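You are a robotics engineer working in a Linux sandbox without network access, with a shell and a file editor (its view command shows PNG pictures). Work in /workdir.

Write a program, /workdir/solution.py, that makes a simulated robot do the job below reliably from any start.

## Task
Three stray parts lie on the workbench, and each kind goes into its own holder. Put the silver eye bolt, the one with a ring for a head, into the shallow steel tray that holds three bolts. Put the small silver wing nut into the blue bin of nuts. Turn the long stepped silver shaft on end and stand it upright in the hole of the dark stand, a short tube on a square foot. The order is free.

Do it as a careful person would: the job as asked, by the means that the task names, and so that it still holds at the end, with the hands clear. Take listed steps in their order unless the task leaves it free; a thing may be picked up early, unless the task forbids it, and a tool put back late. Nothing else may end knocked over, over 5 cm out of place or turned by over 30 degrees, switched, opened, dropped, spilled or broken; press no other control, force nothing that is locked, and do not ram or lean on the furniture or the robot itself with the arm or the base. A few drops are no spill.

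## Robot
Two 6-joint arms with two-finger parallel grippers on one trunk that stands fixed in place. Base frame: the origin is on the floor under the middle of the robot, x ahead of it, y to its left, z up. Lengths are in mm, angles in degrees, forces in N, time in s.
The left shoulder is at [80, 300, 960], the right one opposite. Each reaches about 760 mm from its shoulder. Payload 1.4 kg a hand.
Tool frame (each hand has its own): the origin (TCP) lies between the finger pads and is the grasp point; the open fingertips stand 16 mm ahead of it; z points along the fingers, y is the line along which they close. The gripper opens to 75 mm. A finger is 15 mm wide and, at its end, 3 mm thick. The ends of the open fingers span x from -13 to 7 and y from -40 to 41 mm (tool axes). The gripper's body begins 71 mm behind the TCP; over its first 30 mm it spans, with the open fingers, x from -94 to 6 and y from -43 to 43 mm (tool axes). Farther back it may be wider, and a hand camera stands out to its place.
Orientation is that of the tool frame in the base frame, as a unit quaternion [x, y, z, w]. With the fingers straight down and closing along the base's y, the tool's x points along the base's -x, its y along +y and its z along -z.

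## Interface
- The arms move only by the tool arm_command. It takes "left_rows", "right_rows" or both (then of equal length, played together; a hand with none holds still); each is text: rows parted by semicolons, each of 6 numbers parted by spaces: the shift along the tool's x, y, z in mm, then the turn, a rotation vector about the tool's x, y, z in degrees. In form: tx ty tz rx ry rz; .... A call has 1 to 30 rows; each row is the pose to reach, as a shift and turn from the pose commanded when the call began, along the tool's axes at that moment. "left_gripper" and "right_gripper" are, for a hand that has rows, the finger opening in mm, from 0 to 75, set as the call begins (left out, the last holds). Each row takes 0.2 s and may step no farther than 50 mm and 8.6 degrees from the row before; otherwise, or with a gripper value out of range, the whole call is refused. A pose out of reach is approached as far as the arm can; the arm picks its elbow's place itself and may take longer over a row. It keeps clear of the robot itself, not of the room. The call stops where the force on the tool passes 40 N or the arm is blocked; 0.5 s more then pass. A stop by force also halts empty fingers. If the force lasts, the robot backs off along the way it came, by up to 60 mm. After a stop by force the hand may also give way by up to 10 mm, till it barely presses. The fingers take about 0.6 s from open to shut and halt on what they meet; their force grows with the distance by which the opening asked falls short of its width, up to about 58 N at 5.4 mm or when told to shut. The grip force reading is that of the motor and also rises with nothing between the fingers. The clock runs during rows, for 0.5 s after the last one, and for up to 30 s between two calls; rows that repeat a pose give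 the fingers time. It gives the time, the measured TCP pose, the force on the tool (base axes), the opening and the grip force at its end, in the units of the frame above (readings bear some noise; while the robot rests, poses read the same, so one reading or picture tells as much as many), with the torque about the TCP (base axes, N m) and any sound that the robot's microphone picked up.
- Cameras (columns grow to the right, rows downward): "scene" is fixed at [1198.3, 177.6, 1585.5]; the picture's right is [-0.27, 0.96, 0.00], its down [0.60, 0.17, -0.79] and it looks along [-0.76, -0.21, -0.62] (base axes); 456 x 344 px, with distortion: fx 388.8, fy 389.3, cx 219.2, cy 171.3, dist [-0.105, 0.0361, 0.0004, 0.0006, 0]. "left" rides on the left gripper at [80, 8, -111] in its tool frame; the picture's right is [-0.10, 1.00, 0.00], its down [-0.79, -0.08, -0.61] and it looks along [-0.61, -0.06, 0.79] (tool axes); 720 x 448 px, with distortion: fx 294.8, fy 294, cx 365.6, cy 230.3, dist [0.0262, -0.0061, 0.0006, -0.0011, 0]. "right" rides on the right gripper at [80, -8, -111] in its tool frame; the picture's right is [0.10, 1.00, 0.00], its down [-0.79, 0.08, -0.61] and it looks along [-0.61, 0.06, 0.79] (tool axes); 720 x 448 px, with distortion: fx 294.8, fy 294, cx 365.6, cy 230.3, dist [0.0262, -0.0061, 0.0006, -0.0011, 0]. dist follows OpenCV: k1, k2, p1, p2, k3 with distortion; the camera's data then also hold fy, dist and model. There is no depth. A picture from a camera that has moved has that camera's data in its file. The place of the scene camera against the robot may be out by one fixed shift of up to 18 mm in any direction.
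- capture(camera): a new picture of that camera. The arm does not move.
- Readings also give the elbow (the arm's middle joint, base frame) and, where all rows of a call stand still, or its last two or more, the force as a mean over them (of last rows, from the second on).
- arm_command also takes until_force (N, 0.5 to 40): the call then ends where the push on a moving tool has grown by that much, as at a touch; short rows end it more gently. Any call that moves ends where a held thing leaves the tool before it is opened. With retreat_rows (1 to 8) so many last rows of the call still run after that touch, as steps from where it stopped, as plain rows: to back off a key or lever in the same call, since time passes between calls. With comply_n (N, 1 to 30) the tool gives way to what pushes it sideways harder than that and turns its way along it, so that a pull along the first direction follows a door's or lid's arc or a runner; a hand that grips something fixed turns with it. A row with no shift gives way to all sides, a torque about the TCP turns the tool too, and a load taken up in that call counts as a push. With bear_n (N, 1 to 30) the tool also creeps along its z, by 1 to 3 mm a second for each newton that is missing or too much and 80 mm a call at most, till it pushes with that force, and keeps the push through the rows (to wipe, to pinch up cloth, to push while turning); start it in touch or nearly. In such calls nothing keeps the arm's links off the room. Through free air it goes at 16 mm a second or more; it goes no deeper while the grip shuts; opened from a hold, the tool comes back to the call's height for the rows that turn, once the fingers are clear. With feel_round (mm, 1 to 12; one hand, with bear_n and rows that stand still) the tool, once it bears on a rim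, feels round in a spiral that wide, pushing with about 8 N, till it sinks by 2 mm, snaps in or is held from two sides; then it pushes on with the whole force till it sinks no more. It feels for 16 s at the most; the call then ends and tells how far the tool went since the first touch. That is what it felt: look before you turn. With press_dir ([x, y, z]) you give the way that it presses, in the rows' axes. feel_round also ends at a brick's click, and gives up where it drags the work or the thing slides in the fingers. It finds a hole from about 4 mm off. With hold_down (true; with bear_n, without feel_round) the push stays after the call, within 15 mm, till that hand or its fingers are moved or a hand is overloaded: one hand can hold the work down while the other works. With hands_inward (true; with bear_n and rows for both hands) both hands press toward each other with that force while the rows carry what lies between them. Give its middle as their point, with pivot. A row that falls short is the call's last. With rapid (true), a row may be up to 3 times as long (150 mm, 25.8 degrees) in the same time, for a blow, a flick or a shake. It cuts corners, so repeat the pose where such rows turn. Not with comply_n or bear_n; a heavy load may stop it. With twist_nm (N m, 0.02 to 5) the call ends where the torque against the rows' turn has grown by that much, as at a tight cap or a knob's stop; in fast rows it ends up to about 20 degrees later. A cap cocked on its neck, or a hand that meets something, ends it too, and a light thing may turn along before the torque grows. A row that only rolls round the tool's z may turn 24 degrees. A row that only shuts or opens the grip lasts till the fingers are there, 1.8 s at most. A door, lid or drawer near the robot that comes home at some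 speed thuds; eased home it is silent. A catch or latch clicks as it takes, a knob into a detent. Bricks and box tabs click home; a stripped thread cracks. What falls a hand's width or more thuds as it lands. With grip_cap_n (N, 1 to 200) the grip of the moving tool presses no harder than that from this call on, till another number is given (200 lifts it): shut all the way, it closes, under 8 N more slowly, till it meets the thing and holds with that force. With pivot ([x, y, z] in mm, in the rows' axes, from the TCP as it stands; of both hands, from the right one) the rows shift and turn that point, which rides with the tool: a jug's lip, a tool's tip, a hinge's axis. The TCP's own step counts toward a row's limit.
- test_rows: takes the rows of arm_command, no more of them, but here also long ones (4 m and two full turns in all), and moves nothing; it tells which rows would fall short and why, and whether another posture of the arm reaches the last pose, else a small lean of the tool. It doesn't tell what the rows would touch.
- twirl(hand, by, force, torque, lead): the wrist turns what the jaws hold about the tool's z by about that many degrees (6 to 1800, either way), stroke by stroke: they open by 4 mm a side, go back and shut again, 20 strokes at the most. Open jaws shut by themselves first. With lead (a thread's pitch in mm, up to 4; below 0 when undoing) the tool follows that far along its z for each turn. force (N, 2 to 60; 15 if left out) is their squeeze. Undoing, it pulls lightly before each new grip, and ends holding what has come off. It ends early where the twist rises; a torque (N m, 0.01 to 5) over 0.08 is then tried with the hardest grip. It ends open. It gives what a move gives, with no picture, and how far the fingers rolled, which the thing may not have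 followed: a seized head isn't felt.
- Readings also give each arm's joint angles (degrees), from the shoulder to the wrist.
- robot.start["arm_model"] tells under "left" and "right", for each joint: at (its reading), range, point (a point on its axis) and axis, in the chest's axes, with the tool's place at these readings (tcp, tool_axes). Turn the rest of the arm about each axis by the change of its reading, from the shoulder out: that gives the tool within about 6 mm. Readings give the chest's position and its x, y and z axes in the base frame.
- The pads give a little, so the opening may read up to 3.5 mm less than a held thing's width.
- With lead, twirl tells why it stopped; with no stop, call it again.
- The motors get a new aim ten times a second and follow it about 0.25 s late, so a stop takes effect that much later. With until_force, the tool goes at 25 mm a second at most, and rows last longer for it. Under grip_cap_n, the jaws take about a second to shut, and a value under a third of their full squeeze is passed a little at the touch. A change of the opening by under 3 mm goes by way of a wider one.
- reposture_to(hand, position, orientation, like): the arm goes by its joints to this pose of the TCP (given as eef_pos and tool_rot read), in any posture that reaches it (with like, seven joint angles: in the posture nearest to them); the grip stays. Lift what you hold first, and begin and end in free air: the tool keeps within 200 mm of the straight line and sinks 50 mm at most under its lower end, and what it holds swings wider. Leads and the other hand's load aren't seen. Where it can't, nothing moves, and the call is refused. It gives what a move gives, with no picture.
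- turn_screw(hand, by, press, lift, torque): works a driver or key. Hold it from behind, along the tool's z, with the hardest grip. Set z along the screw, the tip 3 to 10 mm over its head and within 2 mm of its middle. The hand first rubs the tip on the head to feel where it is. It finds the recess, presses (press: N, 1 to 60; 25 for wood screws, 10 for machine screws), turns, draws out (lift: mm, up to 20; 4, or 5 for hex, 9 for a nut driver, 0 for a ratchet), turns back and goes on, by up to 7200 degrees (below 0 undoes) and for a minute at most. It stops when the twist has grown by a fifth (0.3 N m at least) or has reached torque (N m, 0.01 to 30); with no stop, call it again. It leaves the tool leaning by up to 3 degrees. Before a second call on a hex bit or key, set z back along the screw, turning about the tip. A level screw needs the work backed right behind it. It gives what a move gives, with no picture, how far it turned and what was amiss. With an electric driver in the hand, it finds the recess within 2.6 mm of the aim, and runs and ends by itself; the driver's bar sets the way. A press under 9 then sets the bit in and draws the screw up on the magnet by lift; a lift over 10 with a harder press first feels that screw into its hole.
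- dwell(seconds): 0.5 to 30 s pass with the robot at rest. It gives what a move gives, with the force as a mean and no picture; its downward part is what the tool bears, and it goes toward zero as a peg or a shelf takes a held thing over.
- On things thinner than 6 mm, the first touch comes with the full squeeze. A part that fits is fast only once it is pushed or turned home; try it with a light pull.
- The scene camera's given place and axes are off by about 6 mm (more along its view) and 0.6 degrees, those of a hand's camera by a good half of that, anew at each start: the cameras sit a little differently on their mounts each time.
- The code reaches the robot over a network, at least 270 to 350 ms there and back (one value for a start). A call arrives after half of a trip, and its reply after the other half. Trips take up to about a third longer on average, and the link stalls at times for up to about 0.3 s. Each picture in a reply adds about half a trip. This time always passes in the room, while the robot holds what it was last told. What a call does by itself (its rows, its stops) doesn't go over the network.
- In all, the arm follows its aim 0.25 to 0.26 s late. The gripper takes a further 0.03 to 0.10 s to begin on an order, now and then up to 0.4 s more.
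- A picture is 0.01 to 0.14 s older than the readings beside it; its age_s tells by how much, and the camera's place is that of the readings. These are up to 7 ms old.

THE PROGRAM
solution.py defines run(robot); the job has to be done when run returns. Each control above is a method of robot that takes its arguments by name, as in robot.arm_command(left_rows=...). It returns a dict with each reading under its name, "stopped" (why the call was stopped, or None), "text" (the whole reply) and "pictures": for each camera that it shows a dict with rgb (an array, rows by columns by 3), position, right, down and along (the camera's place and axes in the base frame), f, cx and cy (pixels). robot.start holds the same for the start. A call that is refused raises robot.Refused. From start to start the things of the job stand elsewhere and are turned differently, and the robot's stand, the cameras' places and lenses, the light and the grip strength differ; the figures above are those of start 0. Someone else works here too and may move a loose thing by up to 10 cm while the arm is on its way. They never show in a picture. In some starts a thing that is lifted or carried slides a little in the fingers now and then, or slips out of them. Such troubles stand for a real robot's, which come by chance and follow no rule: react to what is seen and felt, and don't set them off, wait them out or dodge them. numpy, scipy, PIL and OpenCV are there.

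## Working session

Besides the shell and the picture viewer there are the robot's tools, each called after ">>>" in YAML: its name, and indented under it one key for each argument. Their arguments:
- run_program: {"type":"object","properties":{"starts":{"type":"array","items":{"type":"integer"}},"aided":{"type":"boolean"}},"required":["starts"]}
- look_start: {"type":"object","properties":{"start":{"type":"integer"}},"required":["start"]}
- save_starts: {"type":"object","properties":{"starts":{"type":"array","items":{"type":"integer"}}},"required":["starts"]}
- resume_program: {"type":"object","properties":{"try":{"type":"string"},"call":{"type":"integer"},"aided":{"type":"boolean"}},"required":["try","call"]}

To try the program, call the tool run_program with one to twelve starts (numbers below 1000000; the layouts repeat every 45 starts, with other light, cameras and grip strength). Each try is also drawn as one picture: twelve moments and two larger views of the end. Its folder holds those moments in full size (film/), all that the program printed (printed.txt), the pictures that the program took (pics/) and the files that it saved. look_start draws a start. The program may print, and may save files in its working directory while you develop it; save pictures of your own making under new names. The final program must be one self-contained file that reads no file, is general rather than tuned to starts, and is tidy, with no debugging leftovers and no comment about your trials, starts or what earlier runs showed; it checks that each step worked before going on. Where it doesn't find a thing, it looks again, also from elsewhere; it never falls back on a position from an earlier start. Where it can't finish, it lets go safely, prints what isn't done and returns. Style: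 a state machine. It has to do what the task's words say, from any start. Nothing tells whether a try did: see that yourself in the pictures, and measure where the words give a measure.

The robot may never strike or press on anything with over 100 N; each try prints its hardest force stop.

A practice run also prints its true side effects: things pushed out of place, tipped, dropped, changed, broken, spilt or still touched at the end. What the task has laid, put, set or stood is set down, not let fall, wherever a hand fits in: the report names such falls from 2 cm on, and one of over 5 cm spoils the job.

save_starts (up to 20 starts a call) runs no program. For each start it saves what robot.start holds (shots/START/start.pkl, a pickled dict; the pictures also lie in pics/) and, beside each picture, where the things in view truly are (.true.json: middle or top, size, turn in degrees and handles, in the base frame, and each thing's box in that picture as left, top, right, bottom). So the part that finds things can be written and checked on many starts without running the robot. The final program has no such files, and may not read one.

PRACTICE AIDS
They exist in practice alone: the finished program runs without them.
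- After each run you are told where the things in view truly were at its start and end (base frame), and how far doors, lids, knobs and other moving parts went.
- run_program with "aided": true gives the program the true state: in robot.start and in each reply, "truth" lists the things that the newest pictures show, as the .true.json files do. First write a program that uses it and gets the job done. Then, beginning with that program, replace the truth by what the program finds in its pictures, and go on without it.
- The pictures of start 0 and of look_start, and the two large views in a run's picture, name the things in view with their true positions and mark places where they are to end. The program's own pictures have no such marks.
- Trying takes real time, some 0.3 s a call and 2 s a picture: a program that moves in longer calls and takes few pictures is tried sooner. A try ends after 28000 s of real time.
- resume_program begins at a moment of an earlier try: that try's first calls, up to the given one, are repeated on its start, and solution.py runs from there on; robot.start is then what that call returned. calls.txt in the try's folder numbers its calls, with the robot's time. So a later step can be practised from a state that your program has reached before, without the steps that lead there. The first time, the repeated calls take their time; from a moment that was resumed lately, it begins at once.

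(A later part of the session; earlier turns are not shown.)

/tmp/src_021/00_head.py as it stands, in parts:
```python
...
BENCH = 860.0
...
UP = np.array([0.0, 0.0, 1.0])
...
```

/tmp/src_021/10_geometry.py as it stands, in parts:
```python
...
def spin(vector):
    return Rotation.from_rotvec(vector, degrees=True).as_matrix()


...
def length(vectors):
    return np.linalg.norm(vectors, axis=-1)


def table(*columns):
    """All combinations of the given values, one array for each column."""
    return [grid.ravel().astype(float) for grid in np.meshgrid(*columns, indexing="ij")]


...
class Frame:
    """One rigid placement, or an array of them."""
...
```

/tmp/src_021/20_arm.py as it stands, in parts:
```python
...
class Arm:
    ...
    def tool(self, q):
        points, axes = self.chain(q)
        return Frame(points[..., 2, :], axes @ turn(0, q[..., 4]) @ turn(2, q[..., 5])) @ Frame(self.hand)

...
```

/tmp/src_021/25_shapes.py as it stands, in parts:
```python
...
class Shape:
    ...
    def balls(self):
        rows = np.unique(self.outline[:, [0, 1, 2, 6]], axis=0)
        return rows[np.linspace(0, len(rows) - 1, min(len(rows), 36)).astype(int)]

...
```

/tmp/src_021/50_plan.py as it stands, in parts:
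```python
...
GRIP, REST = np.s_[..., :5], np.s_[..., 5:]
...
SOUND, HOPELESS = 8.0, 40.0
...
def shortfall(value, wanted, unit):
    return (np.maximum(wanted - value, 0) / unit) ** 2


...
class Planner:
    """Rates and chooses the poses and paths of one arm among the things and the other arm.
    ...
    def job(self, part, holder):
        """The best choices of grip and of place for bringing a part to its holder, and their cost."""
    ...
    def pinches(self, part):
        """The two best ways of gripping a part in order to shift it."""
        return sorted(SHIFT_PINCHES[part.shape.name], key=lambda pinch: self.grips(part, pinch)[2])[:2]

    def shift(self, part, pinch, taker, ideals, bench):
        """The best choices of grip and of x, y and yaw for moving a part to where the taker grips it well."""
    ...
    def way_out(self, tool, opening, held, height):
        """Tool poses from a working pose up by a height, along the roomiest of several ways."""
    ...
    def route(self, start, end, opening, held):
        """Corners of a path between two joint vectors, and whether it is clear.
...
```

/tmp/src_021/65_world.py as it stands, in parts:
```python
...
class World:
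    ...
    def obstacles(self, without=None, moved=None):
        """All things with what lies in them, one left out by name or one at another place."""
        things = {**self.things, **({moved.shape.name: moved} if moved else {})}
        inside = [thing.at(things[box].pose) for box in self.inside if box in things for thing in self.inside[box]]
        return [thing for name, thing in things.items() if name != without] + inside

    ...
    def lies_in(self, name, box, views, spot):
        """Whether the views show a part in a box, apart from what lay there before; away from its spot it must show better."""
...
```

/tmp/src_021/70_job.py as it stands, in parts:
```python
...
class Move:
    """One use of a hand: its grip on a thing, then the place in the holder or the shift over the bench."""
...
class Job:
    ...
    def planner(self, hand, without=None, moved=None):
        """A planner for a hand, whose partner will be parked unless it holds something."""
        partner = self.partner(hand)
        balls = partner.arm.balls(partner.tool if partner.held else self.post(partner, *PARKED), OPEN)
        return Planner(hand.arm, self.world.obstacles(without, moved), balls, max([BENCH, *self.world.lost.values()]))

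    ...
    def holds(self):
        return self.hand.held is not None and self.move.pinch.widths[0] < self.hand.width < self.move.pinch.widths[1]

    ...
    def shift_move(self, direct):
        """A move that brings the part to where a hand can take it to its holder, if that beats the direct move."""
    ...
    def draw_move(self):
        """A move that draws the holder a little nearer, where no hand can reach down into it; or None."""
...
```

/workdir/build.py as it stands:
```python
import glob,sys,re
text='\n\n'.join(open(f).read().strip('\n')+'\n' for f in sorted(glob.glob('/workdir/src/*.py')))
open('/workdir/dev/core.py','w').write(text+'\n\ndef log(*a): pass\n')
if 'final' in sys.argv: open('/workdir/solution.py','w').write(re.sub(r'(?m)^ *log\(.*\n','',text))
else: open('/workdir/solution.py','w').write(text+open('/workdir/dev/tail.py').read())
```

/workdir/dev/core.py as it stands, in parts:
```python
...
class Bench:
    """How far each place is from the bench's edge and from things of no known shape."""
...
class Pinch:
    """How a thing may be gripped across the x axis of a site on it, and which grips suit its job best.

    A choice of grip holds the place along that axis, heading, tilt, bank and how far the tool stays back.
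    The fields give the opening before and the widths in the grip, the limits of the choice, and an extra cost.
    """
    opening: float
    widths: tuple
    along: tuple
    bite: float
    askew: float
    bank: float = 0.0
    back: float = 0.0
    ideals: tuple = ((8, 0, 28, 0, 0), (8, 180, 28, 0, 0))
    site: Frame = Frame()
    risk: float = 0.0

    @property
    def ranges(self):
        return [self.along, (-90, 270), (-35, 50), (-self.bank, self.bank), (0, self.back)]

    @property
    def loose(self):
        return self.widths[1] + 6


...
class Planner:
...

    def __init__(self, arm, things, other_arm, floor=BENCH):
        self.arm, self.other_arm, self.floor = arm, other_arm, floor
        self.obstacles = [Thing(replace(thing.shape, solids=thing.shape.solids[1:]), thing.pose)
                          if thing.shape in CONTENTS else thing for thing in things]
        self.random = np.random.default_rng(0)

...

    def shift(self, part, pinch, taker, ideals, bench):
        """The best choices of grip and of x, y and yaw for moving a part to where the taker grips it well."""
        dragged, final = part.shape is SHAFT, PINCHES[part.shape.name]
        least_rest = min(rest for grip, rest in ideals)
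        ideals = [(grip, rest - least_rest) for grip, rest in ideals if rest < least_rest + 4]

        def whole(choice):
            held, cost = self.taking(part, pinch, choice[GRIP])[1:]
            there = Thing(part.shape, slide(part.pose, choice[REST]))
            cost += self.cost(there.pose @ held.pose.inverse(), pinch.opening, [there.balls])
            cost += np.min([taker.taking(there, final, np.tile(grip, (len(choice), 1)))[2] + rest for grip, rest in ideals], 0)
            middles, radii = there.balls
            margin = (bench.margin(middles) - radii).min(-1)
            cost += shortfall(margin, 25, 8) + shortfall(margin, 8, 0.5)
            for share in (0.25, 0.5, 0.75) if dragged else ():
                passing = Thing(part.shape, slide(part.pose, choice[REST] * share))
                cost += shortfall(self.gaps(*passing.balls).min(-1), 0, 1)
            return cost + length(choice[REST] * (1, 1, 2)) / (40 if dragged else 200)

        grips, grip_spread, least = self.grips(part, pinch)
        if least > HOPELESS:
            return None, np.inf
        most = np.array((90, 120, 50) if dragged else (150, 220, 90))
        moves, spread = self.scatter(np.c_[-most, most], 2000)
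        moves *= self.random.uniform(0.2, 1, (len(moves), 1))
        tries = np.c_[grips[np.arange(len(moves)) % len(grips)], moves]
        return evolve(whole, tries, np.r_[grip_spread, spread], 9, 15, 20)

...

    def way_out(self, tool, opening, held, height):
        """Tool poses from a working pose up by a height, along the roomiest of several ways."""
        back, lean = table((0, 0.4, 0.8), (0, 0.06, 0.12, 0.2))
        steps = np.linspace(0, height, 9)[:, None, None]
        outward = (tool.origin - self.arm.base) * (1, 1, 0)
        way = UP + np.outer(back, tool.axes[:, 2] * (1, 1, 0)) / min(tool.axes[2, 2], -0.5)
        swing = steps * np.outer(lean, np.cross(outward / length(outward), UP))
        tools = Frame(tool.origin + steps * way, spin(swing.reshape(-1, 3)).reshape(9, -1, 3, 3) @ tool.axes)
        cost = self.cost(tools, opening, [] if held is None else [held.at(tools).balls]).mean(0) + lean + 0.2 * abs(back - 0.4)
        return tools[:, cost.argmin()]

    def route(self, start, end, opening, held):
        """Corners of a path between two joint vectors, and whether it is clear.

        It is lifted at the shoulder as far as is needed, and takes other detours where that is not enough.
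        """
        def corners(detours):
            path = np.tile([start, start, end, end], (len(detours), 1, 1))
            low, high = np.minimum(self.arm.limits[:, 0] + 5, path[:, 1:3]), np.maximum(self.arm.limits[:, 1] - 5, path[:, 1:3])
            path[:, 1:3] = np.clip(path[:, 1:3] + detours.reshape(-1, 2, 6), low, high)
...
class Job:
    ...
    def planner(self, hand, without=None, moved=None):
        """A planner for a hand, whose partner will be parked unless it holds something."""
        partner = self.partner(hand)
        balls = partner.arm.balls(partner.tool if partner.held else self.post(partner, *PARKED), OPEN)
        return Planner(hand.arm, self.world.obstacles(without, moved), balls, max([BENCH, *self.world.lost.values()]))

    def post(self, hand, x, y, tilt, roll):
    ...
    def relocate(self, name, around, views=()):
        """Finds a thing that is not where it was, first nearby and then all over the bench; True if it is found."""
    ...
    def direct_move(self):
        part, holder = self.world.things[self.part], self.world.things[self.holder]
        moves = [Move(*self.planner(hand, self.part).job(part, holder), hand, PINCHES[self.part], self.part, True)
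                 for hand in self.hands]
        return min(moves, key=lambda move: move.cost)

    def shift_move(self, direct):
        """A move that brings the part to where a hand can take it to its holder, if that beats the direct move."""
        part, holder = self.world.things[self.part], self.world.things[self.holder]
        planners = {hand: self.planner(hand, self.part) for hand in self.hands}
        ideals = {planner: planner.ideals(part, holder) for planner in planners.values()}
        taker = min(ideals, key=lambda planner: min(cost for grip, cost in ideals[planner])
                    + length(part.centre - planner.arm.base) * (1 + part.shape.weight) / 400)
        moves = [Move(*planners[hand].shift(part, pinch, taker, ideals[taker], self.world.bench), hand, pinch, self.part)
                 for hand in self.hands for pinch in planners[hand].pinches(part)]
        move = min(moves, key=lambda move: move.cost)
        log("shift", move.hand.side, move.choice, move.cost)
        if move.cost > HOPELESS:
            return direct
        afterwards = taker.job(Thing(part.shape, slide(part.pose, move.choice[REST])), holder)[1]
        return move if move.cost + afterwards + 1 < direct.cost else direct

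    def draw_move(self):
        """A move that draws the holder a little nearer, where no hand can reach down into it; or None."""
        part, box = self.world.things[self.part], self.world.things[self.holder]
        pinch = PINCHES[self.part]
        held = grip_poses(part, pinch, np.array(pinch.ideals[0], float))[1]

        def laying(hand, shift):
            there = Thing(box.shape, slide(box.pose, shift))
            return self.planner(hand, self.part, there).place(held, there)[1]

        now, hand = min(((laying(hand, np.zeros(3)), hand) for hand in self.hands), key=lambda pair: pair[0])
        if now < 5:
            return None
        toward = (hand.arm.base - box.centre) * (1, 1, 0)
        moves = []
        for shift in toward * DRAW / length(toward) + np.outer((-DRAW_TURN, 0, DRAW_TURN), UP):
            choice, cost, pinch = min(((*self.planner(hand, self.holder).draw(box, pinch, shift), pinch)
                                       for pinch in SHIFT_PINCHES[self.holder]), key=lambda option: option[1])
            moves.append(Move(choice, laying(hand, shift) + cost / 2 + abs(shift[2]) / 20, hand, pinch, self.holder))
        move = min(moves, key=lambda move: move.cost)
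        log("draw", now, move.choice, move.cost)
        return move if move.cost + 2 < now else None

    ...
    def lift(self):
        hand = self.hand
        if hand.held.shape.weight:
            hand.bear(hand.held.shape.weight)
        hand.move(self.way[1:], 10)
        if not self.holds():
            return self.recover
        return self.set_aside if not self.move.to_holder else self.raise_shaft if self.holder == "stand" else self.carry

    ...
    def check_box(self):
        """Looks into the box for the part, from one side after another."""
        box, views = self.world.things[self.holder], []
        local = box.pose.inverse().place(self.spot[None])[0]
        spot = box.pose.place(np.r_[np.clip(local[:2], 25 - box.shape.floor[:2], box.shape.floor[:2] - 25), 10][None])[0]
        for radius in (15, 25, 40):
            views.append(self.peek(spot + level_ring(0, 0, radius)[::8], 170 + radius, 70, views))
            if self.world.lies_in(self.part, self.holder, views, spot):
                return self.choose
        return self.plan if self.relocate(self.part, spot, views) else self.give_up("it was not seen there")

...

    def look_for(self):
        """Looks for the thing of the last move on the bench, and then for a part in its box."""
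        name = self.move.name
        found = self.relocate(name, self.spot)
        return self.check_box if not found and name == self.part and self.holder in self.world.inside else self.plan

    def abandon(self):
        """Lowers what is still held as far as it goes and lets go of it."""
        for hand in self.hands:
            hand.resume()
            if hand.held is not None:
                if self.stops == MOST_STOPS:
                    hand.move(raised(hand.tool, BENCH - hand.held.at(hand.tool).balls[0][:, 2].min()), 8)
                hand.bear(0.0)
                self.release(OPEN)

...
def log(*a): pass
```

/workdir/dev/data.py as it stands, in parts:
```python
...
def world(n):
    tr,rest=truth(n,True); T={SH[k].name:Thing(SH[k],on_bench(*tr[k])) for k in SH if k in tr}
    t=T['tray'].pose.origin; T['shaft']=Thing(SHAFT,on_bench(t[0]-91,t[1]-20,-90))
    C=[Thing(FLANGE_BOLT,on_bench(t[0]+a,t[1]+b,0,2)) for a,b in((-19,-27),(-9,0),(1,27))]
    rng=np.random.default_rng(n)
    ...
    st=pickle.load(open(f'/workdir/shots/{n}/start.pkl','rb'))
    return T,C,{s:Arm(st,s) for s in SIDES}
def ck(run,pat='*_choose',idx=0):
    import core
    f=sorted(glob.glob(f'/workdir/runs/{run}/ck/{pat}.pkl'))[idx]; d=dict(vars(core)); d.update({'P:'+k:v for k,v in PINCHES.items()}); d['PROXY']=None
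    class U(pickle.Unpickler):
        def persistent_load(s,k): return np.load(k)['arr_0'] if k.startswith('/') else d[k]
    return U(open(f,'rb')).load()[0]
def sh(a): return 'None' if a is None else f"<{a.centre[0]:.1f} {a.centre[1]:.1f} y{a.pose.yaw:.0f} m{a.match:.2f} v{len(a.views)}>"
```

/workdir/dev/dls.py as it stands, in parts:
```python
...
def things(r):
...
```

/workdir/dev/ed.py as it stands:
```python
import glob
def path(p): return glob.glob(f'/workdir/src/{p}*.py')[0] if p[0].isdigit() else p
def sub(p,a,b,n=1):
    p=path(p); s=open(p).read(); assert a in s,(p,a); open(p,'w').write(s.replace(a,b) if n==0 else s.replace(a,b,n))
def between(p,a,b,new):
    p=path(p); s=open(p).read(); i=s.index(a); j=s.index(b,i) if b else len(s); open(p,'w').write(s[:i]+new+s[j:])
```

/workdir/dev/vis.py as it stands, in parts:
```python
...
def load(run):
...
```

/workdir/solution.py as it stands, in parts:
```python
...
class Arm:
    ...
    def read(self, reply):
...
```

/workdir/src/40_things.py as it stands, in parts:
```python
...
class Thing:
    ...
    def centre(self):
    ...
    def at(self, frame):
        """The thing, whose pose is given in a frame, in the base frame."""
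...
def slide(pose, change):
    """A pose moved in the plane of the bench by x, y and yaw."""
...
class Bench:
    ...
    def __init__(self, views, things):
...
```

```bash
cd /workdir && dev/py - <<'E'
from ed import *
sub('50','''    def __init__(self, arm, things, other_arm, floor=BENCH):
        self.arm, self.other_arm, self.floor = arm, other_arm, floor
''','''    def __init__(self, arm, things, other_arm, bench, floor):
        self.arm, self.other_arm, self.bench, self.floor = arm, other_arm, bench, floor
''')
sub('50',"def shift(self, part, pinch, taker, ideals, bench):","def shift(self, part, pinch, taker, ideals):")
sub('50','''            middles, radii = there.balls
            margin = (bench.margin(middles) - radii).min(-1)
            cost += shortfall(margin, 25, 8) + shortfall(margin, 8, 0.5)
''','''            margin = self.bench.margin(there.balls[0]).min(-1)
            cost += shortfall(margin, 25 if dragged else 35, 8) + shortfall(margin, 14, 0.5)
''')
between('50','    def way_out(','    def route(','''    def way_out(self, tool, opening, held, height):
        """Tool poses from a working pose up by a height, along the roomiest of several ways.

        A load is kept from the bench's edge, the farther the higher it is, in case it slips.
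        """
        back, lean, inward = table((0, 0.4, 0.8), (0, 0.06, 0.12, 0.2), (0, 0.5, 1) if held else (0,))
        steps = np.linspace(0, height, 9)[:, None, None]
        outward = (tool.origin - self.arm.base) * (1, 1, 0)
        way = UP + np.outer(back, tool.axes[:, 2] * (1, 1, 0)) / min(tool.axes[2, 2], -0.5) + np.outer(inward, (1, 0, 0))
        swing = steps * np.outer(lean, np.cross(outward / length(outward), UP))
        tools = Frame(tool.origin + steps * way, spin(swing.reshape(-1, 3)).reshape(9, -1, 3, 3) @ tool.axes)
        cost = self.cost(tools, opening, [held.at(tools).balls] if held else [])
        if held and not held.shape.weight:
            cost += shortfall(held.at(tools).centre[..., 0] - self.bench.edge, 25 + steps[..., 0], 25)
        return tools[:, np.argmin(cost.mean(0) + lean + 0.2 * abs(back - 0.4) + 0.4 * inward)]

''')
sub('50',"ideals: tuple = ((8, 0, 28, 0, 0), (8, 180, 28, 0, 0))","ideals: tuple = ((8, 0, 28, 0, 0), (8, 180, 28, 0, 0), (8, 0, 44, 0, 0), (8, 180, 44, 0, 0))")
sub('70','''        return Planner(hand.arm, self.world.obstacles(without, moved), balls, max([BENCH, *self.world.lost.values()]))
''','''        floor = max([BENCH, *self.world.lost.values()])
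        return Planner(hand.arm, self.world.obstacles(without, moved), balls, self.world.bench, floor)
''')
between('70','    def shift_move(','    def draw_move(','''    def shift_move(self, direct):
        """A move that brings the part to where a hand can take it to its holder, if that beats the direct move."""
        part, holder = self.world.things[self.part], self.world.things[self.holder]
        planners = {hand: self.planner(hand, self.part) for hand in self.hands}
        ideals = {taker: taker.ideals(part, holder) for taker in planners.values()}
        ease = {taker: min(cost for grip, cost in ideals[taker]) for taker in ideals}
        best, least = direct, min(direct.cost - 1, 2 * HOPELESS)
        for taker in sorted(ideals, key=lambda taker: ease[taker] + length(part.centre - taker.arm.base) / 400):
            if ease[taker] < min(least, HOPELESS) and (best is direct or least > 1.5 * SOUND):
                moves = [Move(*planners[hand].shift(part, pinch, taker, ideals[taker]), hand, pinch, self.part)
                         for hand in self.hands for pinch in planners[hand].pinches(part)]
                move = min(moves, key=lambda move: move.cost)
                log("shift", taker.arm.side, ease[taker], move.hand.side, move.choice, move.cost)
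                if move.cost < min(least, HOPELESS):
                    total = move.cost + taker.job(Thing(part.shape, slide(part.pose, move.choice[REST])), holder)[1]
                    best, least = (move, total) if total < least else (best, least)
        return best

''')
sub('70',"        hand.move(self.way[1:], 10)\n        if not self.holds():","        hand.move(self.planner(hand).way_out(self.way[0], hand.width, hand.held, 60)[1:], 10)\n        if not self.holds():")
sub('70',"self.world.lies_in(self.part, self.holder, views, spot)","self.world.lies_in(self.part, self.holder, views, self.spot)")
E
python build.py; grep -n "weight" src/25_shapes.py; grep -h "lies in" runs/0{19,20,21}*/calls.log | cut -c1-110 | sed -E 's/> lies in //' 
```

```text
59:    weight: float = 0.0
[657.5 192.2 870. ] <657.0 190.7 866 y61 m0.33 v1> <628.7 172.5 866 y-176 m0.25 v1> <557.9 198.1 866
[ 713.3 -186.5  870. ] <539.5 -183.3 871 y-88 m0.18 v1> <539.0 -160.9 871 y-89 m0.17 v1> <526.4 -169
[660.6 257.3 870. ] <661.3 257.1 866 y-118 m0.37 v1> <661.2 257.2 866 y-118 m0.36 v1> <655.5 278.2 8
[ 665.7 -120.6  870. ] <671.3 -120.6 871 y3 m0.31 v1> <504.2 -118.1 871 y84 m0.21 v1> <506.0 -102.8 
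[666.5 206.3 870. ] <659.9 208.3 866 y-117 m0.33 v1> <649.7 210.3 866 y-91 m0.25 v1> <595.9 228.0 86
[ 708.8 -183.6  870. ] <710.0 -185.4 871 y29 m0.33 v1> <717.4 -142.2 871 y-36 m0.20 v1> <642.4 -294.
[665.4 140.9 870. ] <632.4 159.8 866 y-87 m0.26 v1> <652.2 179.9 866 y179 m0.26 v1> <667.0 139.3 866
[ 519.  -352.8  870. ] <516.6 -334.0 871 y176 m0.24 v1> <504.1 -322.3 871 y-63 m0.23 v1> <501.1 -349
[708.7 192.8 870. ] <711.4 195.5 866 y68 m0.34 v1> <687.5 173.4 866 y180 m0.26 v1> <688.0 184.0 866 
[ 738.1 -248.5  870. ] <741.3 -247.2 871 y-170 m0.29 v1> <560.7 -272.3 871 y-106 m0.24 v1> <563.6 -2
[716.6 190.1 870. ] <719.3 185.2 866 y67 m0.35 v1> <719.3 185.2 866 y67 m0.35 v1> <688.2 172.1 866 y
[717.6 -67.5 870. ] <708.2 -46.5 871 y-64 m0.22 v1> <673.7 -78.5 871 y-0 m0.18 v1> <641.7 -54.8 871 
[665.9 142.5 870. ] <625.2 163.0 866 y-9 m0.22 v1> <652.5 152.5 866 y-120 m0.16 v1>
[665.9 142.5 870. ]
[665.9 142.5 870. ] <642.0 120.6 866 y-178 m0.23 v3> <596.1 177.4 866 y-2 m0.21 v3> <652.8 176.8 866
[ 692.3 -203.4  870. ] <694.2 -203.3 871 y38 m0.35 v1> <702.5 -163.7 871 y-22 m0.20 v1> <637.9 -357.
[708.  143.1 870. ] <713.6 146.8 866 y64 m0.33 v1> <684.2 126.3 866 y-176 m0.27 v1> <633.0 143.6 866
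[ 648.5 -254.1  870. ] <650.0 -256.4 871 y-81 m0.33 v1> <595.4 -240.1 871 y-56 m0.25 v1> <604.2 -363
[658.4 193.9 870. ] <660.4 196.2 866 y63 m0.43 v1> <653.7 200.0 866 y64 m0.26 v1> <629.6 184.2 866 y
[ 678.2 -165.2  870. ] <686.6 -163.9 871 y-180 m0.30 v1> <500.6 -185.9 871 y-81 m0.21 v1> <496.6 -15
[660.9 242.4 870. ] <661.8 242.5 866 y62 m0.35 v1> <562.4 241.9 866 y91 m0.30 v1> <634.2 220.5 866 y
[ 554.4 -264.3  870. ] <554.5 -262.4 871 y-158 m0.26 v1> <565.4 -164.3 871 y-129 m0.19 v1> <549.0 -2
[657.5 195.2 870. ] <661.6 202.4 866 y62 m0.26 v1> <681.5 197.3 866 y84 m0.22 v1> <655.6 209.1 866 y
[ 504.7 -210.2  870. ] <474.3 -266.3 871 y-101 m0.27 v1> <487.1 -216.0 871 y76 m0.23 v1> <502.9 -204
[708.1 242.4 870. ] <708.1 241.4 866 y64 m0.28 v1> <703.4 273.5 866 y176 m0.26 v1> <682.9 222.7 866 
[ 621.3 -101.8  870. ] <561.2 -105.1 871 y93 m0.20 v1> <615.1 -51.2 871 y11 m0.17 v1> <565.0 -123.4 
[708.7 204.8 870. ] <701.7 227.5 866 y176 m0.30 v1> <710.5 206.4 866 y-113 m0.26 v1> <630.7 200.0 86
[ 654.7 -128.2  870. ] <567.2 -194.6 871 y97 m0.30 v1> <657.0 -127.6 871 y21 m0.25 v1> <566.6 -157.8
[661.3 191.1 870. ] <664.9 192.4 866 y62 m0.29 v1> <630.4 175.0 866 y177 m0.23 v1> <641.5 216.4 866 
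[ 666.  -162.9  870. ] <542.6 -154.9 871 y136 m0.33 v1> <663.3 -162.2 871 y-91 m0.33 v1> <549.1 -174
[662.4 194.2 870. ] <667.7 191.8 866 y63 m0.31 v1> <653.9 223.9 866 y180 m0.23 v1> <636.2 200.2 866 
[ 598.5 -111.8  870. ] <601.0 -106.8 871 y62 m0.33 v1> <527.3 -196.8 871 y85 m0.20 v1> <538.0 -224.9
[708.7 192.8 870. ] <707.4 190.5 866 y65 m0.27 v1> <613.3 204.6 866 y-103 m0.22 v1> <709.7 232.6 866
[ 675.1 -124.9  870. ] <678.0 -122.9 871 y-118 m0.30 v1> <588.9 -166.8 871 y-86 m0.27 v1> <601.8 -15
[657.2 243.3 870. ] <658.2 244.5 866 y64 m0.32 v1> <654.9 274.7 866 y-178 m0.26 v1> <631.6 226.2 866
[ 733.1 -226.3  870. ] <734.1 -224.0 871 y158 m0.30 v1> <566.1 -203.8 871 y-129 m0.26 v1> <579.3 -16
[709.1 192.6 870. ] <710.4 192.5 866 y68 m0.33 v1> <682.9 173.1 866 y179 m0.32 v1> <648.3 220.4 866 
[ 655.4 -187.3  870. ] <661.0 -188.0 871 y-17 m0.36 v1> <588.1 -217.2 871 y-112 m0.28 v1> <739.1 -17
[707.1 244.6 870. ] <706.4 242.2 866 y67 m0.27 v1> <706.5 242.2 866 y68 m0.27 v1> <646.3 210.3 866 y
[569.8 226.7 870. ] <681.3 256.0 866 y-79 m0.25 v1> <659.5 279.5 866 y177 m0.20 v1> <584.8 222.2 866
[569.8 226.7 870. ] <681.2 256.0 866 y-79 m0.26 v1> <659.5 279.5 866 y177 m0.20 v1> <630.8 221.8 866
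[569.8 226.7 870. ] <651.8 284.6 866 y170 m0.21 v2> <641.6 247.8 866 y-177 m0.21 v3> <583.8 218.1 86
[ 715.7 -103.4  870. ] <718.7 -101.3 871 y-150 m0.35 v1> <674.7 -61.2 871 y-30 m0.24 v1> <697.6 -74.
[660.6 205.6 870. ] <662.9 209.0 866 y-115 m0.33 v1> <650.3 218.8 866 y179 m0.27 v1> <658.4 233.6 86
[ 661. -174.  870.] <663.0 -175.5 871 y-62 m0.28 v1> <626.8 -146.4 871 y24 m0.17 v1> <568.9 -146.8 8
[667.  205.4 870. ] <669.2 209.0 866 y-114 m0.32 v1> <658.4 232.7 866 y-179 m0.23 v1> <633.5 203.4 8
[ 561.  -159.6  870. ] <561.0 -156.2 871 y114 m0.32 v1> <590.7 -221.4 871 y14 m0.24 v1> <609.5 -224.
[659.  242.2 870. ] <662.0 248.8 866 y65 m0.32 v1> <635.5 256.4 866 y-82 m0.22 v1> <630.3 227.9 866 
[ 625.2 -105.8  870. ] <626.3 -105.7 871 y15 m0.30 v1> <536.4 -130.0 871 y90 m0.25 v1> <537.3 -105.9
[664.2 243.2 870. ] <666.9 242.0 866 y65 m0.33 v1> <651.7 276.8 866 y179 m0.23 v1> <640.4 252.9 866 
[ 644.2 -199.8  870. ] <644.9 -200.6 871 y-66 m0.31 v1> <583.2 -183.1 871 y17 m0.20 v1> <584.4 -180.
```

```bash
cd /workdir && diff -r /tmp/src_021 src | grep -c '^[<>]' && grep -n "self.bench\|near_edge\|self.spot)" src/*.py | cut -c1-170 && python build.py && python -c "import ast;ast.parse(open('solution.py').read());print('ok')"; ls runs | tail -3; cat dev/config.py
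```

```text
86
src/40_things.py:245:def near_edge(views):
src/40_things.py:264:        self.edge = near_edge(views)
src/50_plan.py:101:        self.arm, self.other_arm, self.bench, self.floor = arm, other_arm, bench, floor
src/50_plan.py:244:            margin = self.bench.margin(there.balls[0]).min(-1)
src/50_plan.py:286:            cost += shortfall(held.at(tools).centre[..., 0] - self.bench.edge, 25 + steps[..., 0], 25)
src/65_world.py:23:        self.views, self.bench = [], None
src/65_world.py:65:        thing = find(SHAPES[name], views, self.others(name), area, self.bench)
src/70_job.py:419:            if self.world.lies_in(self.part, self.holder, views, self.spot):
src/70_job.py:580:        found = self.relocate(name, self.spot)
ok
021_start34
021_start35
021_start36
```

```bash
cd /workdir && dev/py - <<'E'
from ed import *
between('70','    def look_for(self):','    def abandon(','''    def look_for(self):
        """Looks for the thing of the last move on the bench, and then in its box if it was lost over that."""
        box = self.world.things.get(self.holder) if self.holder in self.world.inside else None
        if self.relocate(self.move.name, self.spot) or self.move.name != self.part or box is None:
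            return self.plan
        return self.check_box if length((self.spot - box.centre)[:2]) < box.shape.reach + 20 else self.plan

''')
s=open('/workdir/dev/data.py').read()
s=s.replace("    return U(open(f,'rb')).load()[0]\n","""    j=U(open(f,'rb')).load()[0]
    if not hasattr(j.world.bench,'edge'):
        k=U(open(sorted(glob.glob(f'/workdir/runs/{run}/ck/*_choose.pkl'))[0],'rb')).load()[0]
        j.world.bench=Bench(k.world.views[:9],k.world.things.values())
    return j
""")
open('/workdir/dev/data.py','w').write(s)
E
python build.py && dev/py - <<'E'
from data import *
import core
core.log=lambda *a: print('  ',*a) if a[0]!='route' else None
for idx in (2,-1):
    j=ck('021_start30','*_plan',idx); t=time.time(); print(j.part,j.world.bench.edge)
    m=j.direct_move(); print(m.hand.side,m.choice,m.cost)
    m=j.shift_move(m); print('   ->',m.to_holder,m.pinch.opening,m.pinch.site.yaw,m.choice,m.cost,f'{time.time()-t:.0f}s',flush=True)
for r,idx in (('021_start31',0),('021_start31',1),('021_start28',0),('021_start30',1),('021_start36',0)):
    j=ck(r,'*_lift',idx); h=j.hand
    w=j.planner(h).way_out(j.way[0],h.width,h.held,60); print(r,j.part,j.world.bench.edge,h.held.at(w[0]).centre,h.held.at(w[-1]).centre,'old',h.held.at(j.way[-1]).centre)
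E
```

```text
wing nut 528.0
left [  0.  311.9  49.7   0.    0.  -19.1  -3.7 -74.8  47.   32.9  21.4] 59.494843675782775
   shift right 2.4079742320421103 left [  0.  180.   42.5   0.    0.  -89.8 -14.2 -52.2] 10.93097062756857
   shift left 13.066328003868067 left [  0.  180.5  42.5   0.    0.  -87.9 -16.2 -54.7] 6.888543538310129
   -> False 56 90.0 [  0.  180.   42.5   0.    0.  -89.8 -14.2 -52.2] 10.93097062756857 37s
wing nut 528.0
left [  0.  245.1  46.4   0.    0.  -14.2  14.4 -87.3  49.6  29.   43.9] 46.439357163392486
   shift right 2.225698958142504 left [  0.  180.   42.7   0.    0.  -89.9   7.3 -29.6] 10.511589090400577
   shift left 12.722443809317076 left [  0.  181.4  42.5   0.    0.  -78.9  35.6 -42.3] 5.359968917128736
   -> False 56 90.0 [  0.  180.   42.7   0.    0.  -89.9   7.3 -29.6] 10.511589090400577 32s
021_start31 eye bolt 482.0 [490.7  63.3 864. ] [551.5  71.1 921.4] old [488.9  72.6 924. ]
021_start31 eye bolt 482.0 [485.8  59.2 864. ] [547.3  58.3 923.1] old [483.1  70.5 924. ]
021_start28 eye bolt 480.0 [518.3 128.2 864. ] [506.7 137.  922.5] old [520.  127.6 921. ]
021_start30 eye bolt 528.0 [567.7  92.4 864. ] [600.4  91.3 922.3] old [555.1  92.6 923.4]
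021_start36 eye bolt 480.0 [597.7  11.2 864. ] [590.7  33.9 923.7] old [590.7  33.9 923.7]
```

>>> run_program:
  starts: [30,31,37,38,39,17,11,19]
  aided: true

```text
start 30: the program ran to its end; ended at 535 s after 196 calls; force stops 0; side effects: none; picture: runs/022_start30/film.png
truly, at the start (base frame, mm): eye bolt middle [570.0, 110.0, 864.0], turned 0.0 degrees; bolt tray middle [670.0, 250.0, 874.0], turned 0.0 degrees; wing nut middle [659.0, 109.0, 870.0], turned 63.0 degrees; parts bin middle [632.0, -61.0, 922.0], turned 81.0 degrees; layshaft middle [579.0, 230.0, 876.0], turned -94.0 degrees; shaft stand middle [750.0, 94.0, 884.0], turned 107.0 degrees; flange bolt middle [651.0, 223.0, 872.0], turned 0.0 degrees; flange bolt middle [661.0, 250.0, 872.0], turned 0.0 degrees; flange bolt middle [671.0, 277.0, 872.0], turned 0.0 degrees; nut middle [585.0, -98.0, 868.0], turned -72.0 degrees; nut middle [615.0, -102.0, 868.0], turned -141.0 degrees; nut middle [660.0, -107.0, 868.0], turned 150.0 degrees; nut middle [684.0, -110.0, 868.0], turned 81.0 degrees; synchro ring middle [835.0, 330.0, 864.0], turned -90.0 degrees
truly, at the end (base frame, mm): eye bolt middle [717.0, 250.0, 868.0], turned 63.0 degrees; bolt tray middle [671.0, 250.0, 874.0], turned 0.0 degrees; wing nut middle [645.0, -87.0, 875.0], turned 94.0 degrees; parts bin middle [632.0, -61.0, 922.0], turned 81.0 degrees; layshaft middle [752.0, 93.0, 963.0], turned -12.0 degrees; shaft stand middle [750.0, 94.0, 884.0], turned 107.0 degrees; flange bolt middle [662.0, 255.0, 871.0], turned -4.0 degrees; flange bolt middle [652.0, 218.0, 871.0], turned 4.0 degrees; flange bolt middle [671.0, 283.0, 871.0], turned -4.0 degrees; nut middle [585.0, -98.0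, 868.0], turned -72.0 degrees; nut middle [615.0, -102.0, 868.0], turned -141.0 degrees; nut middle [660.0, -107.0, 868.0], turned 150.0 degrees; nut middle [684.0, -110.0, 868.0], turned 81.0 degrees
truly, parts that move: right workbench drawer slides from 0 (shut) to 565 (open) mm: 0 at the start, 0 to 0 on the way, 0 at the end; dowel pin slides from 0 (shut) to 10 (open) mm: 0 at the start, 0 to 0 on the way, 0 at the end; ball bearing inner race turns from 0 (shut) to 360 (open) degrees: -0 at the start, -0 to -0 on the way, -0 at the end
All three parts are in their holders.

start 31: the program ran to its end; ended at 538 s after 201 calls; force stops 0; side effects: none; picture: runs/022_start31/film.png
truly, at the start (base frame, mm): eye bolt middle [494.0, 54.0, 864.0], turned -87.0 degrees; bolt tray middle [620.0, 250.0, 874.0], turned 0.0 degrees; wing nut middle [575.0, 65.0, 870.0], turned -28.0 degrees; parts bin middle [643.0, -162.0, 922.0], turned 149.0 degrees; layshaft middle [529.0, 230.0, 876.0], turned -94.0 degrees; shaft stand middle [781.0, 99.0, 884.0], turned -83.0 degrees; flange bolt middle [601.0, 223.0, 872.0], turned 0.0 degrees; flange bolt middle [611.0, 250.0, 872.0], turned 0.0 degrees; flange bolt middle [621.0, 277.0, 872.0], turned 0.0 degrees; nut middle [660.0, -220.0, 868.0], turned -3.0 degrees; nut middle [637.0, -163.0, 868.0], turned -49.0 degrees; nut middle [674.0, -193.0, 868.0], turned -72.0 degrees; nut middle [628.0, -114.0, 868.0], turned -96.0 degrees; nut middle [651.0, -139.0, 868.0], turned -119.0 degrees; nut middle [696.0, -153.0, 868.0], turned -142.0 degrees; synchro ring middle [785.0, 330.0, 864.0], turned -90.0 degrees
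truly, at the end (base frame, mm): eye bolt middle [664.0, 254.0, 868.0], turned 64.0 degrees; bolt tray middle [620.0, 250.0, 874.0], turned 0.0 degrees; parts bin middle [643.0, -162.0, 922.0], turned 149.0 degrees; layshaft middle [782.0, 99.0, 963.0], turned -11.0 degrees; shaft stand middle [781.0, 99.0, 884.0], turned -83.0 degrees; flange bolt middle [611.0, 255.0, 871.0], turned -4.0 degrees; flange bolt middle [601.0, 229.0, 871.0], turned -5.0 degrees; flange bolt middle [621.0, 283.0, 871.0], turned -4.0 degrees; nut middle [660.0, -220.0, 868.0], turned -4.0 degrees; nut middle [637.0, -163.0, 868.0], turned -50.0 degrees; nut middle [674.0, -193.0, 868.0], turned -73.0 degrees; nut middle [628.0, -114.0, 868.0], turned -96.0 degrees; nut middle [651.0, -139.0, 868.0], turned -119.0 degrees; nut middle [696.0, -153.0, 868.0], turned -142.0 degrees
truly, parts that move: right workbench drawer slides from 0 (shut) to 565 (open) mm: 0 at the start, 0 to 0 on the way, 0 at the end; ball bearing inner race turns from 0 (shut) to 360 (open) degrees: -0 at the start, -0 to -0 on the way, -0 at the end
All three parts are in their holders.

start 37: the program ran to its end; ended at 590 s after 256 calls; force stops 0; side effects: none; picture: runs/022_start37/film.png
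truly, at the start (base frame, mm): eye bolt middle [524.0, -71.0, 864.0], turned -156.0 degrees; bolt tray middle [620.0, 200.0, 874.0], turned 0.0 degrees; wing nut middle [574.0, 66.0, 870.0], turned 68.0 degrees; parts bin middle [673.0, -148.0, 922.0], turned -1.0 degrees; layshaft middle [529.0, 180.0, 876.0], turned -94.0 degrees; shaft stand middle [742.0, 36.0, 884.0], turned 159.0 degrees; flange bolt middle [621.0, 227.0, 872.0], turned 0.0 degrees; flange bolt middle [611.0, 200.0, 872.0], turned 0.0 degrees; flange bolt middle [601.0, 173.0, 872.0], turned 0.0 degrees; nut middle [632.0, -206.0, 868.0], turned -1.0 degrees; nut middle [631.0, -182.0, 868.0], turned 68.0 degrees; nut middle [630.0, -136.0, 868.0], turned 137.0 degrees; nut middle [677.0, -219.0, 868.0], turned 22.0 degrees; nut middle [630.0, -106.0, 868.0], turned -154.0 degrees; nut middle [678.0, -172.0, 868.0], turned 91.0 degrees; nut middle [678.0, -144.0, 868.0], turned 160.0 degrees
truly, at the end (base frame, mm): eye bolt middle [654.0, 196.0, 868.0], turned -120.0 degrees; bolt tray middle [621.0, 200.0, 874.0], turned 0.0 degrees; wing nut middle [724.0, -93.0, 875.0], turned 36.0 degrees; parts bin middle [673.0, -148.0, 922.0], turned -1.0 degrees; layshaft middle [742.0, 35.0, 963.0], turned -21.0 degrees; shaft stand middle [742.0, 36.0, 884.0], turned 159.0 degrees; flange bolt middle [611.0, 205.0, 871.0], turned -4.0 degrees; flange bolt middle [621.0, 222.0, 871.0], turned 4.0 degrees; flange bolt middle [601.0, 178.0, 871.0], turned -4.0 degrees; nut middle [632.0, -206.0, 868.0], turned -1.0 degrees; nut middle [631.0, -182.0, 868.0], turned 68.0 degrees; nut middle [677.0, -219.0, 868.0], turned 22.0 degrees; nut middle [630.0, -136.0, 868.0], turned 137.0 degrees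; nut middle [630.0, -106.0, 868.0], turned -154.0 degrees; nut middle [678.0, -172.0, 868.0], turned 91.0 degrees; nut middle [708.0, -208.0, 868.0], turned 45.0 degrees
truly, parts that move: ball bearing inner race turns from 0 (shut) to 360 (open) degrees: -0 at the start, -0 to -0 on the way, -0 at the end
All three parts are in their holders.

start 38: the program ran to its end; ended at 479 s after 170 calls; force stops 0; side effects: none; picture: runs/022_start38/film.png
truly, at the start (base frame, mm): eye bolt middle [520.0, 60.0, 864.0], turned 0.0 degrees; bolt tray middle [620.0, 200.0, 874.0], turned 0.0 degrees; wing nut middle [541.0, -12.0, 870.0], turned -99.0 degrees; parts bin middle [651.0, -190.0, 922.0], turned 71.0 degrees; layshaft middle [529.0, 180.0, 876.0], turned -94.0 degrees; shaft stand middle [630.0, 83.0, 884.0], turned -84.0 degrees; flange bolt middle [621.0, 227.0, 872.0], turned 0.0 degrees; flange bolt middle [611.0, 200.0, 872.0], turned 0.0 degrees; flange bolt middle [601.0, 173.0, 872.0], turned 0.0 degrees; nut middle [649.0, -184.0, 868.0], turned -127.0 degrees; nut middle [654.0, -150.0, 868.0], turned -105.0 degrees; nut middle [675.0, -193.0, 868.0], turned 163.0 degrees; nut middle [695.0, -165.0, 868.0], turned -174.0 degrees; nut middle [720.0, -208.0, 868.0], turned 94.0 degrees; nut middle [719.0, -174.0, 868.0], turned 117.0 degrees; synchro ring middle [785.0, 280.0, 864.0], turned -90.0 degrees
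truly, at the end (base frame, mm): eye bolt middle [670.0, 197.0, 868.0], turned 64.0 degrees; bolt tray middle [621.0, 200.0, 874.0], turned 0.0 degrees; wing nut middle [595.0, -156.0, 874.0], turned 140.0 degrees; parts bin middle [651.0, -190.0, 922.0], turned 71.0 degrees; layshaft middle [629.0, 83.0, 963.0], turned -21.0 degrees; shaft stand middle [630.0, 83.0, 884.0], turned -84.0 degrees; flange bolt middle [622.0, 227.0, 872.0], turned 0.0 degrees; flange bolt middle [612.0, 200.0, 872.0], turned 0.0 degrees; flange bolt middle [602.0, 178.0, 871.0], turned -4.0 degrees; nut middle [649.0, -184.0, 868.0], turned -127.0 degrees; nut middle [675.0, -193.0, 868.0], turned 163.0 degrees; nut middle [654.0, -150.0, 868.0], turned -104.0 degrees; nut middle [695.0, -165.0, 868.0], turned -174.0 degrees; nut middle [720.0, -208.0, 868.0], turned 94.0 degrees; nut middle [719.0, -174.0, 868.0], turned 117.0 degrees
truly, parts that move: right workbench drawer slides from 0 (shut) to 565 (open) mm: 0 at the start, 0 to 0 on the way, 0 at the end; ball bearing inner race turns from 0 (shut) to 360 (open) degrees: -0 at the start, -0 to -0 on the way, -0 at the end
All three parts are in their holders.

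start 39: the program ran to its end; ended at 706 s after 279 calls; force stops 0; side effects: none; picture: runs/022_start39/film.png
truly, at the start (base frame, mm): eye bolt middle [594.0, 72.0, 864.0], turned -100.0 degrees; bolt tray middle [620.0, 200.0, 874.0], turned 0.0 degrees; wing nut middle [499.0, 15.0, 870.0], turned 58.0 degrees; parts bin middle [661.0, -198.0, 922.0], turned -1.0 degrees; layshaft middle [529.0, 180.0, 876.0], turned -94.0 degrees; shaft stand middle [738.0, 54.0, 884.0], turned 176.0 degrees; nut middle [620.0, -256.0, 868.0], turned -1.0 degrees; flange bolt middle [621.0, 227.0, 872.0], turned 0.0 degrees; flange bolt middle [611.0, 200.0, 872.0], turned 0.0 degrees; nut middle [619.0, -232.0, 868.0], turned 68.0 degrees; flange bolt middle [601.0, 173.0, 872.0], turned 0.0 degrees; nut middle [619.0, -186.0, 868.0], turned 137.0 degrees; nut middle [618.0, -156.0, 868.0], turned -154.0 degrees; nut middle [664.0, -269.0, 868.0], turned 22.0 degrees; nut middle [666.0, -222.0, 868.0], turned 91.0 degrees; nut middle [666.0, -194.0, 868.0], turned 160.0 degrees
truly, at the end (base frame, mm): eye bolt middle [670.0, 197.0, 868.0], turned 64.0 degrees; bolt tray middle [621.0, 200.0, 874.0], turned 0.0 degrees; parts bin middle [661.0, -198.0, 922.0], turned -1.0 degrees; layshaft middle [737.0, 53.0, 963.0], turned -20.0 degrees; shaft stand middle [736.0, 54.0, 884.0], turned 176.0 degrees; flange bolt middle [621.0, 232.0, 871.0], turned -4.0 degrees; flange bolt middle [611.0, 206.0, 871.0], turned -4.0 degrees; nut middle [620.0, -256.0, 868.0], turned -1.0 degrees; flange bolt middle [601.0, 178.0, 871.0], turned -4.0 degrees; nut middle [619.0, -232.0, 868.0], turned 68.0 degrees; nut middle [619.0, -186.0, 868.0],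 turned 137.0 degrees; nut middle [664.0, -269.0, 868.0], turned 22.0 degrees; nut middle [618.0, -156.0, 868.0], turned -154.0 degrees; nut middle [666.0, -222.0, 868.0], turned 91.0 degrees; nut middle [666.0, -194.0, 868.0], turned 160.0 degrees; nut middle [696.0, -258.0, 868.0], turned 45.0 degrees
truly, parts that move: ball bearing inner race turns from 0 (shut) to 360 (open) degrees: -0 at the start, -0 to -0 on the way, -0 at the end
All three parts are in their holders.

start 17: the program ran to its end; ended at 978 s after 445 calls; force stops 0; side effects: layshaft is still touched; picture: runs/022_start17/film.png
truly, at the start (base frame, mm): eye bolt middle [557.0, 63.0, 864.0], turned 44.0 degrees; bolt tray middle [620.0, 250.0, 874.0], turned 0.0 degrees; wing nut middle [526.0, -29.0, 870.0], turned -30.0 degrees; parts bin middle [696.0, -117.0, 922.0], turned 178.0 degrees; layshaft middle [529.0, 230.0, 876.0], turned -94.0 degrees; shaft stand middle [778.0, 63.0, 884.0], turned -92.0 degrees; flange bolt middle [601.0, 223.0, 872.0], turned 0.0 degrees; flange bolt middle [611.0, 250.0, 872.0], turned 0.0 degrees; flange bolt middle [621.0, 277.0, 872.0], turned 0.0 degrees; nut middle [657.0, -125.0, 868.0], turned 2.0 degrees; nut middle [660.0, -82.0, 868.0], turned -67.0 degrees; nut middle [691.0, -121.0, 868.0], turned -21.0 degrees; nut middle [692.0, -93.0, 868.0], turned -90.0 degrees; nut middle [738.0, -160.0, 868.0], turned 25.0 degrees; nut middle [738.0, -130.0, 868.0], turned -44.0 degrees; synchro ring middle [785.0, 330.0, 864.0], turned -90.0 degrees
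truly, at the end (base frame, mm): eye bolt middle [665.0, 247.0, 868.0], turned 61.0 degrees; bolt tray middle [620.0, 250.0, 874.0], turned 0.0 degrees; parts bin middle [665.0, -130.0, 922.0], turned 158.0 degrees; layshaft middle [756.0, 65.0, 1024.0], turned -13.0 degrees; shaft stand middle [778.0, 63.0, 884.0], turned -92.0 degrees; ball bearing inner race middle [890.0, -10.0, 868.0], turned to -0.0 degrees (shut 0.0, open 360.0); ball bearing middle [890.0, -10.0, 868.0], turned -90.0 degrees; idler gear middle [790.0, 230.0, 874.0], turned -90.0 degrees; side cover middle [920.0, 130.0, 864.0], turned -85.0 degrees; nut middle [670.0, -106.0, 868.0], turned -110.0 degrees; flange bolt middle [601.0, 228.0, 871.0], turned -4.0 degrees; nut middle [659.0, -132.0, 868.0], turned -41.0 degrees; flange bolt middle [611.0, 245.0, 871.0], turned 4.0 degrees; nut middle [626.0, -125.0, 868.0], turned -18.0 degrees; flange bolt middle [621.0, 272.0, 871.0], turned 4.0 degrees; red shop rag middle [870.0, -141.0, 872.0]
truly, parts that move: ball bearing inner race turns from 0 (shut) to 360 (open) degrees: -0 at the start, -0 to -0 on the way, -0 at the end; dowel pin slides from 0 (shut) to 10 (open) mm: 0 at the start, 0 to 0 on the way, 0 at the end

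start 11: the program ran to its end; ended at 648 s after 208 calls; force stops 0; side effects: none; picture: runs/022_start11/film.png
truly, at the start (base frame, mm): eye bolt middle [520.0, 60.0, 864.0], turned 0.0 degrees; bolt tray middle [620.0, 200.0, 874.0], turned 0.0 degrees; wing nut middle [588.0, 131.0, 870.0], turned -179.0 degrees; parts bin middle [581.0, -230.0, 922.0], turned 123.0 degrees; layshaft middle [529.0, 180.0, 876.0], turned -94.0 degrees; shaft stand middle [790.0, 76.0, 884.0], turned 165.0 degrees; flange bolt middle [621.0, 227.0, 872.0], turned 0.0 degrees; flange bolt middle [611.0, 200.0, 872.0], turned 0.0 degrees; flange bolt middle [601.0, 173.0, 872.0], turned 0.0 degrees; nut middle [552.0, -203.0, 868.0], turned -53.0 degrees; nut middle [575.0, -228.0, 868.0], turned -76.0 degrees; nut middle [598.0, -213.0, 868.0], turned -145.0 degrees; nut middle [589.0, -180.0, 868.0], turned -122.0 degrees; nut middle [611.0, -167.0, 868.0], turned 169.0 degrees; nut middle [638.0, -188.0, 868.0], turned 146.0 degrees; synchro ring middle [785.0, 280.0, 864.0], turned -90.0 degrees
truly, at the end (base frame, mm): eye bolt middle [663.0, 199.0, 868.0], turned 64.0 degrees; bolt tray middle [621.0, 200.0, 874.0], turned 0.0 degrees; wing nut middle [524.0, -284.0, 876.0], turned -130.0 degrees; parts bin middle [581.0, -230.0, 922.0], turned 123.0 degrees; layshaft middle [790.0, 76.0, 963.0], turned -17.0 degrees; shaft stand middle [790.0, 76.0, 884.0], turned 165.0 degrees; nut middle [552.0, -203.0, 868.0], turned -53.0 degrees; nut middle [575.0, -228.0, 868.0], turned -76.0 degrees; nut middle [598.0, -213.0, 868.0], turned -145.0 degrees; flange bolt middle [621.0, 227.0, 872.0], turned 0.0 degrees; flange bolt middle [611.0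, 205.0, 871.0], turned -4.0 degrees; nut middle [589.0, -180.0, 868.0], turned -122.0 degrees; flange bolt middle [601.0, 178.0, 871.0], turned -4.0 degrees; nut middle [632.0, -246.0, 868.0], turned -168.0 degrees; nut middle [611.0, -167.0, 868.0], turned 169.0 degrees; nut middle [652.0, -232.0, 868.0], turned 123.0 degrees
truly, parts that move: ball bearing inner race turns from 0 (shut) to 360 (open) degrees: -0 at the start, -0 to -0 on the way, -0 at the end; right workbench drawer slides from 0 (shut) to 565 (open) mm: 0 at the start, 0 to 0 on the way, 0 at the end
All three parts are in their holders.

start 19: the program ran to its end; ended at 641 s after 254 calls; force stops 0; side effects: none; picture: runs/022_start19/film.png
truly, at the start (base frame, mm): eye bolt middle [594.0, 120.0, 864.0], turned -73.0 degrees; bolt tray middle [620.0, 250.0, 874.0], turned 0.0 degrees; wing nut middle [662.0, 37.0, 870.0], turned 19.0 degrees; parts bin middle [621.0, -214.0, 922.0], turned 116.0 degrees; layshaft middle [529.0, 230.0, 876.0], turned -94.0 degrees; shaft stand middle [760.0, -27.0, 884.0], turned 167.0 degrees; nut middle [604.0, -272.0, 868.0], turned -37.0 degrees; flange bolt middle [601.0, 223.0, 872.0], turned 0.0 degrees; flange bolt middle [611.0, 250.0, 872.0], turned 0.0 degrees; flange bolt middle [621.0, 277.0, 872.0], turned 0.0 degrees; nut middle [595.0, -184.0, 868.0], turned -60.0 degrees; nut middle [615.0, -211.0, 868.0], turned -83.0 degrees; nut middle [630.0, -257.0, 868.0], turned -106.0 degrees; nut middle [640.0, -199.0, 868.0], turned -152.0 degrees; nut middle [634.0, -166.0, 868.0], turned -129.0 degrees; nut middle [670.0, -236.0, 868.0], turned -175.0 degrees
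truly, at the end (base frame, mm): eye bolt middle [663.0, 251.0, 868.0], turned 64.0 degrees; bolt tray middle [620.0, 250.0, 874.0], turned 0.0 degrees; wing nut middle [713.0, -200.0, 874.0], turned 15.0 degrees; parts bin middle [621.0, -214.0, 922.0], turned 116.0 degrees; layshaft middle [760.0, -28.0, 963.0], turned -25.0 degrees; shaft stand middle [760.0, -27.0, 884.0], turned 167.0 degrees; nut middle [604.0, -272.0, 868.0], turned -37.0 degrees; flange bolt middle [611.0, 250.0, 872.0], turned 0.0 degrees; flange bolt middle [601.0, 223.0, 872.0], turned 0.0 degrees; flange bolt middle [621.0, 277.0, 872.0], turned 0.0 degrees; nut middle [595.0, -184.0, 868.0], turned -60.0 degrees; nut middle [630.0, -257.0, 868.0], turned -106.0 degrees; nut middle [615.0, -211.0, 868.0], turned -83.0 degrees; nut middle [640.0, -199.0, 868.0], turned -152.0 degrees; nut middle [634.0, -166.0, 868.0], turned -129.0 degrees; nut middle [670.0, -236.0, 868.0], turned -175.0 degrees
truly, parts that move: ball bearing inner race turns from 0 (shut) to 360 (open) degrees: -0 at the start, -0 to -0 on the way, -0 at the end
All three parts are in their holders.
```

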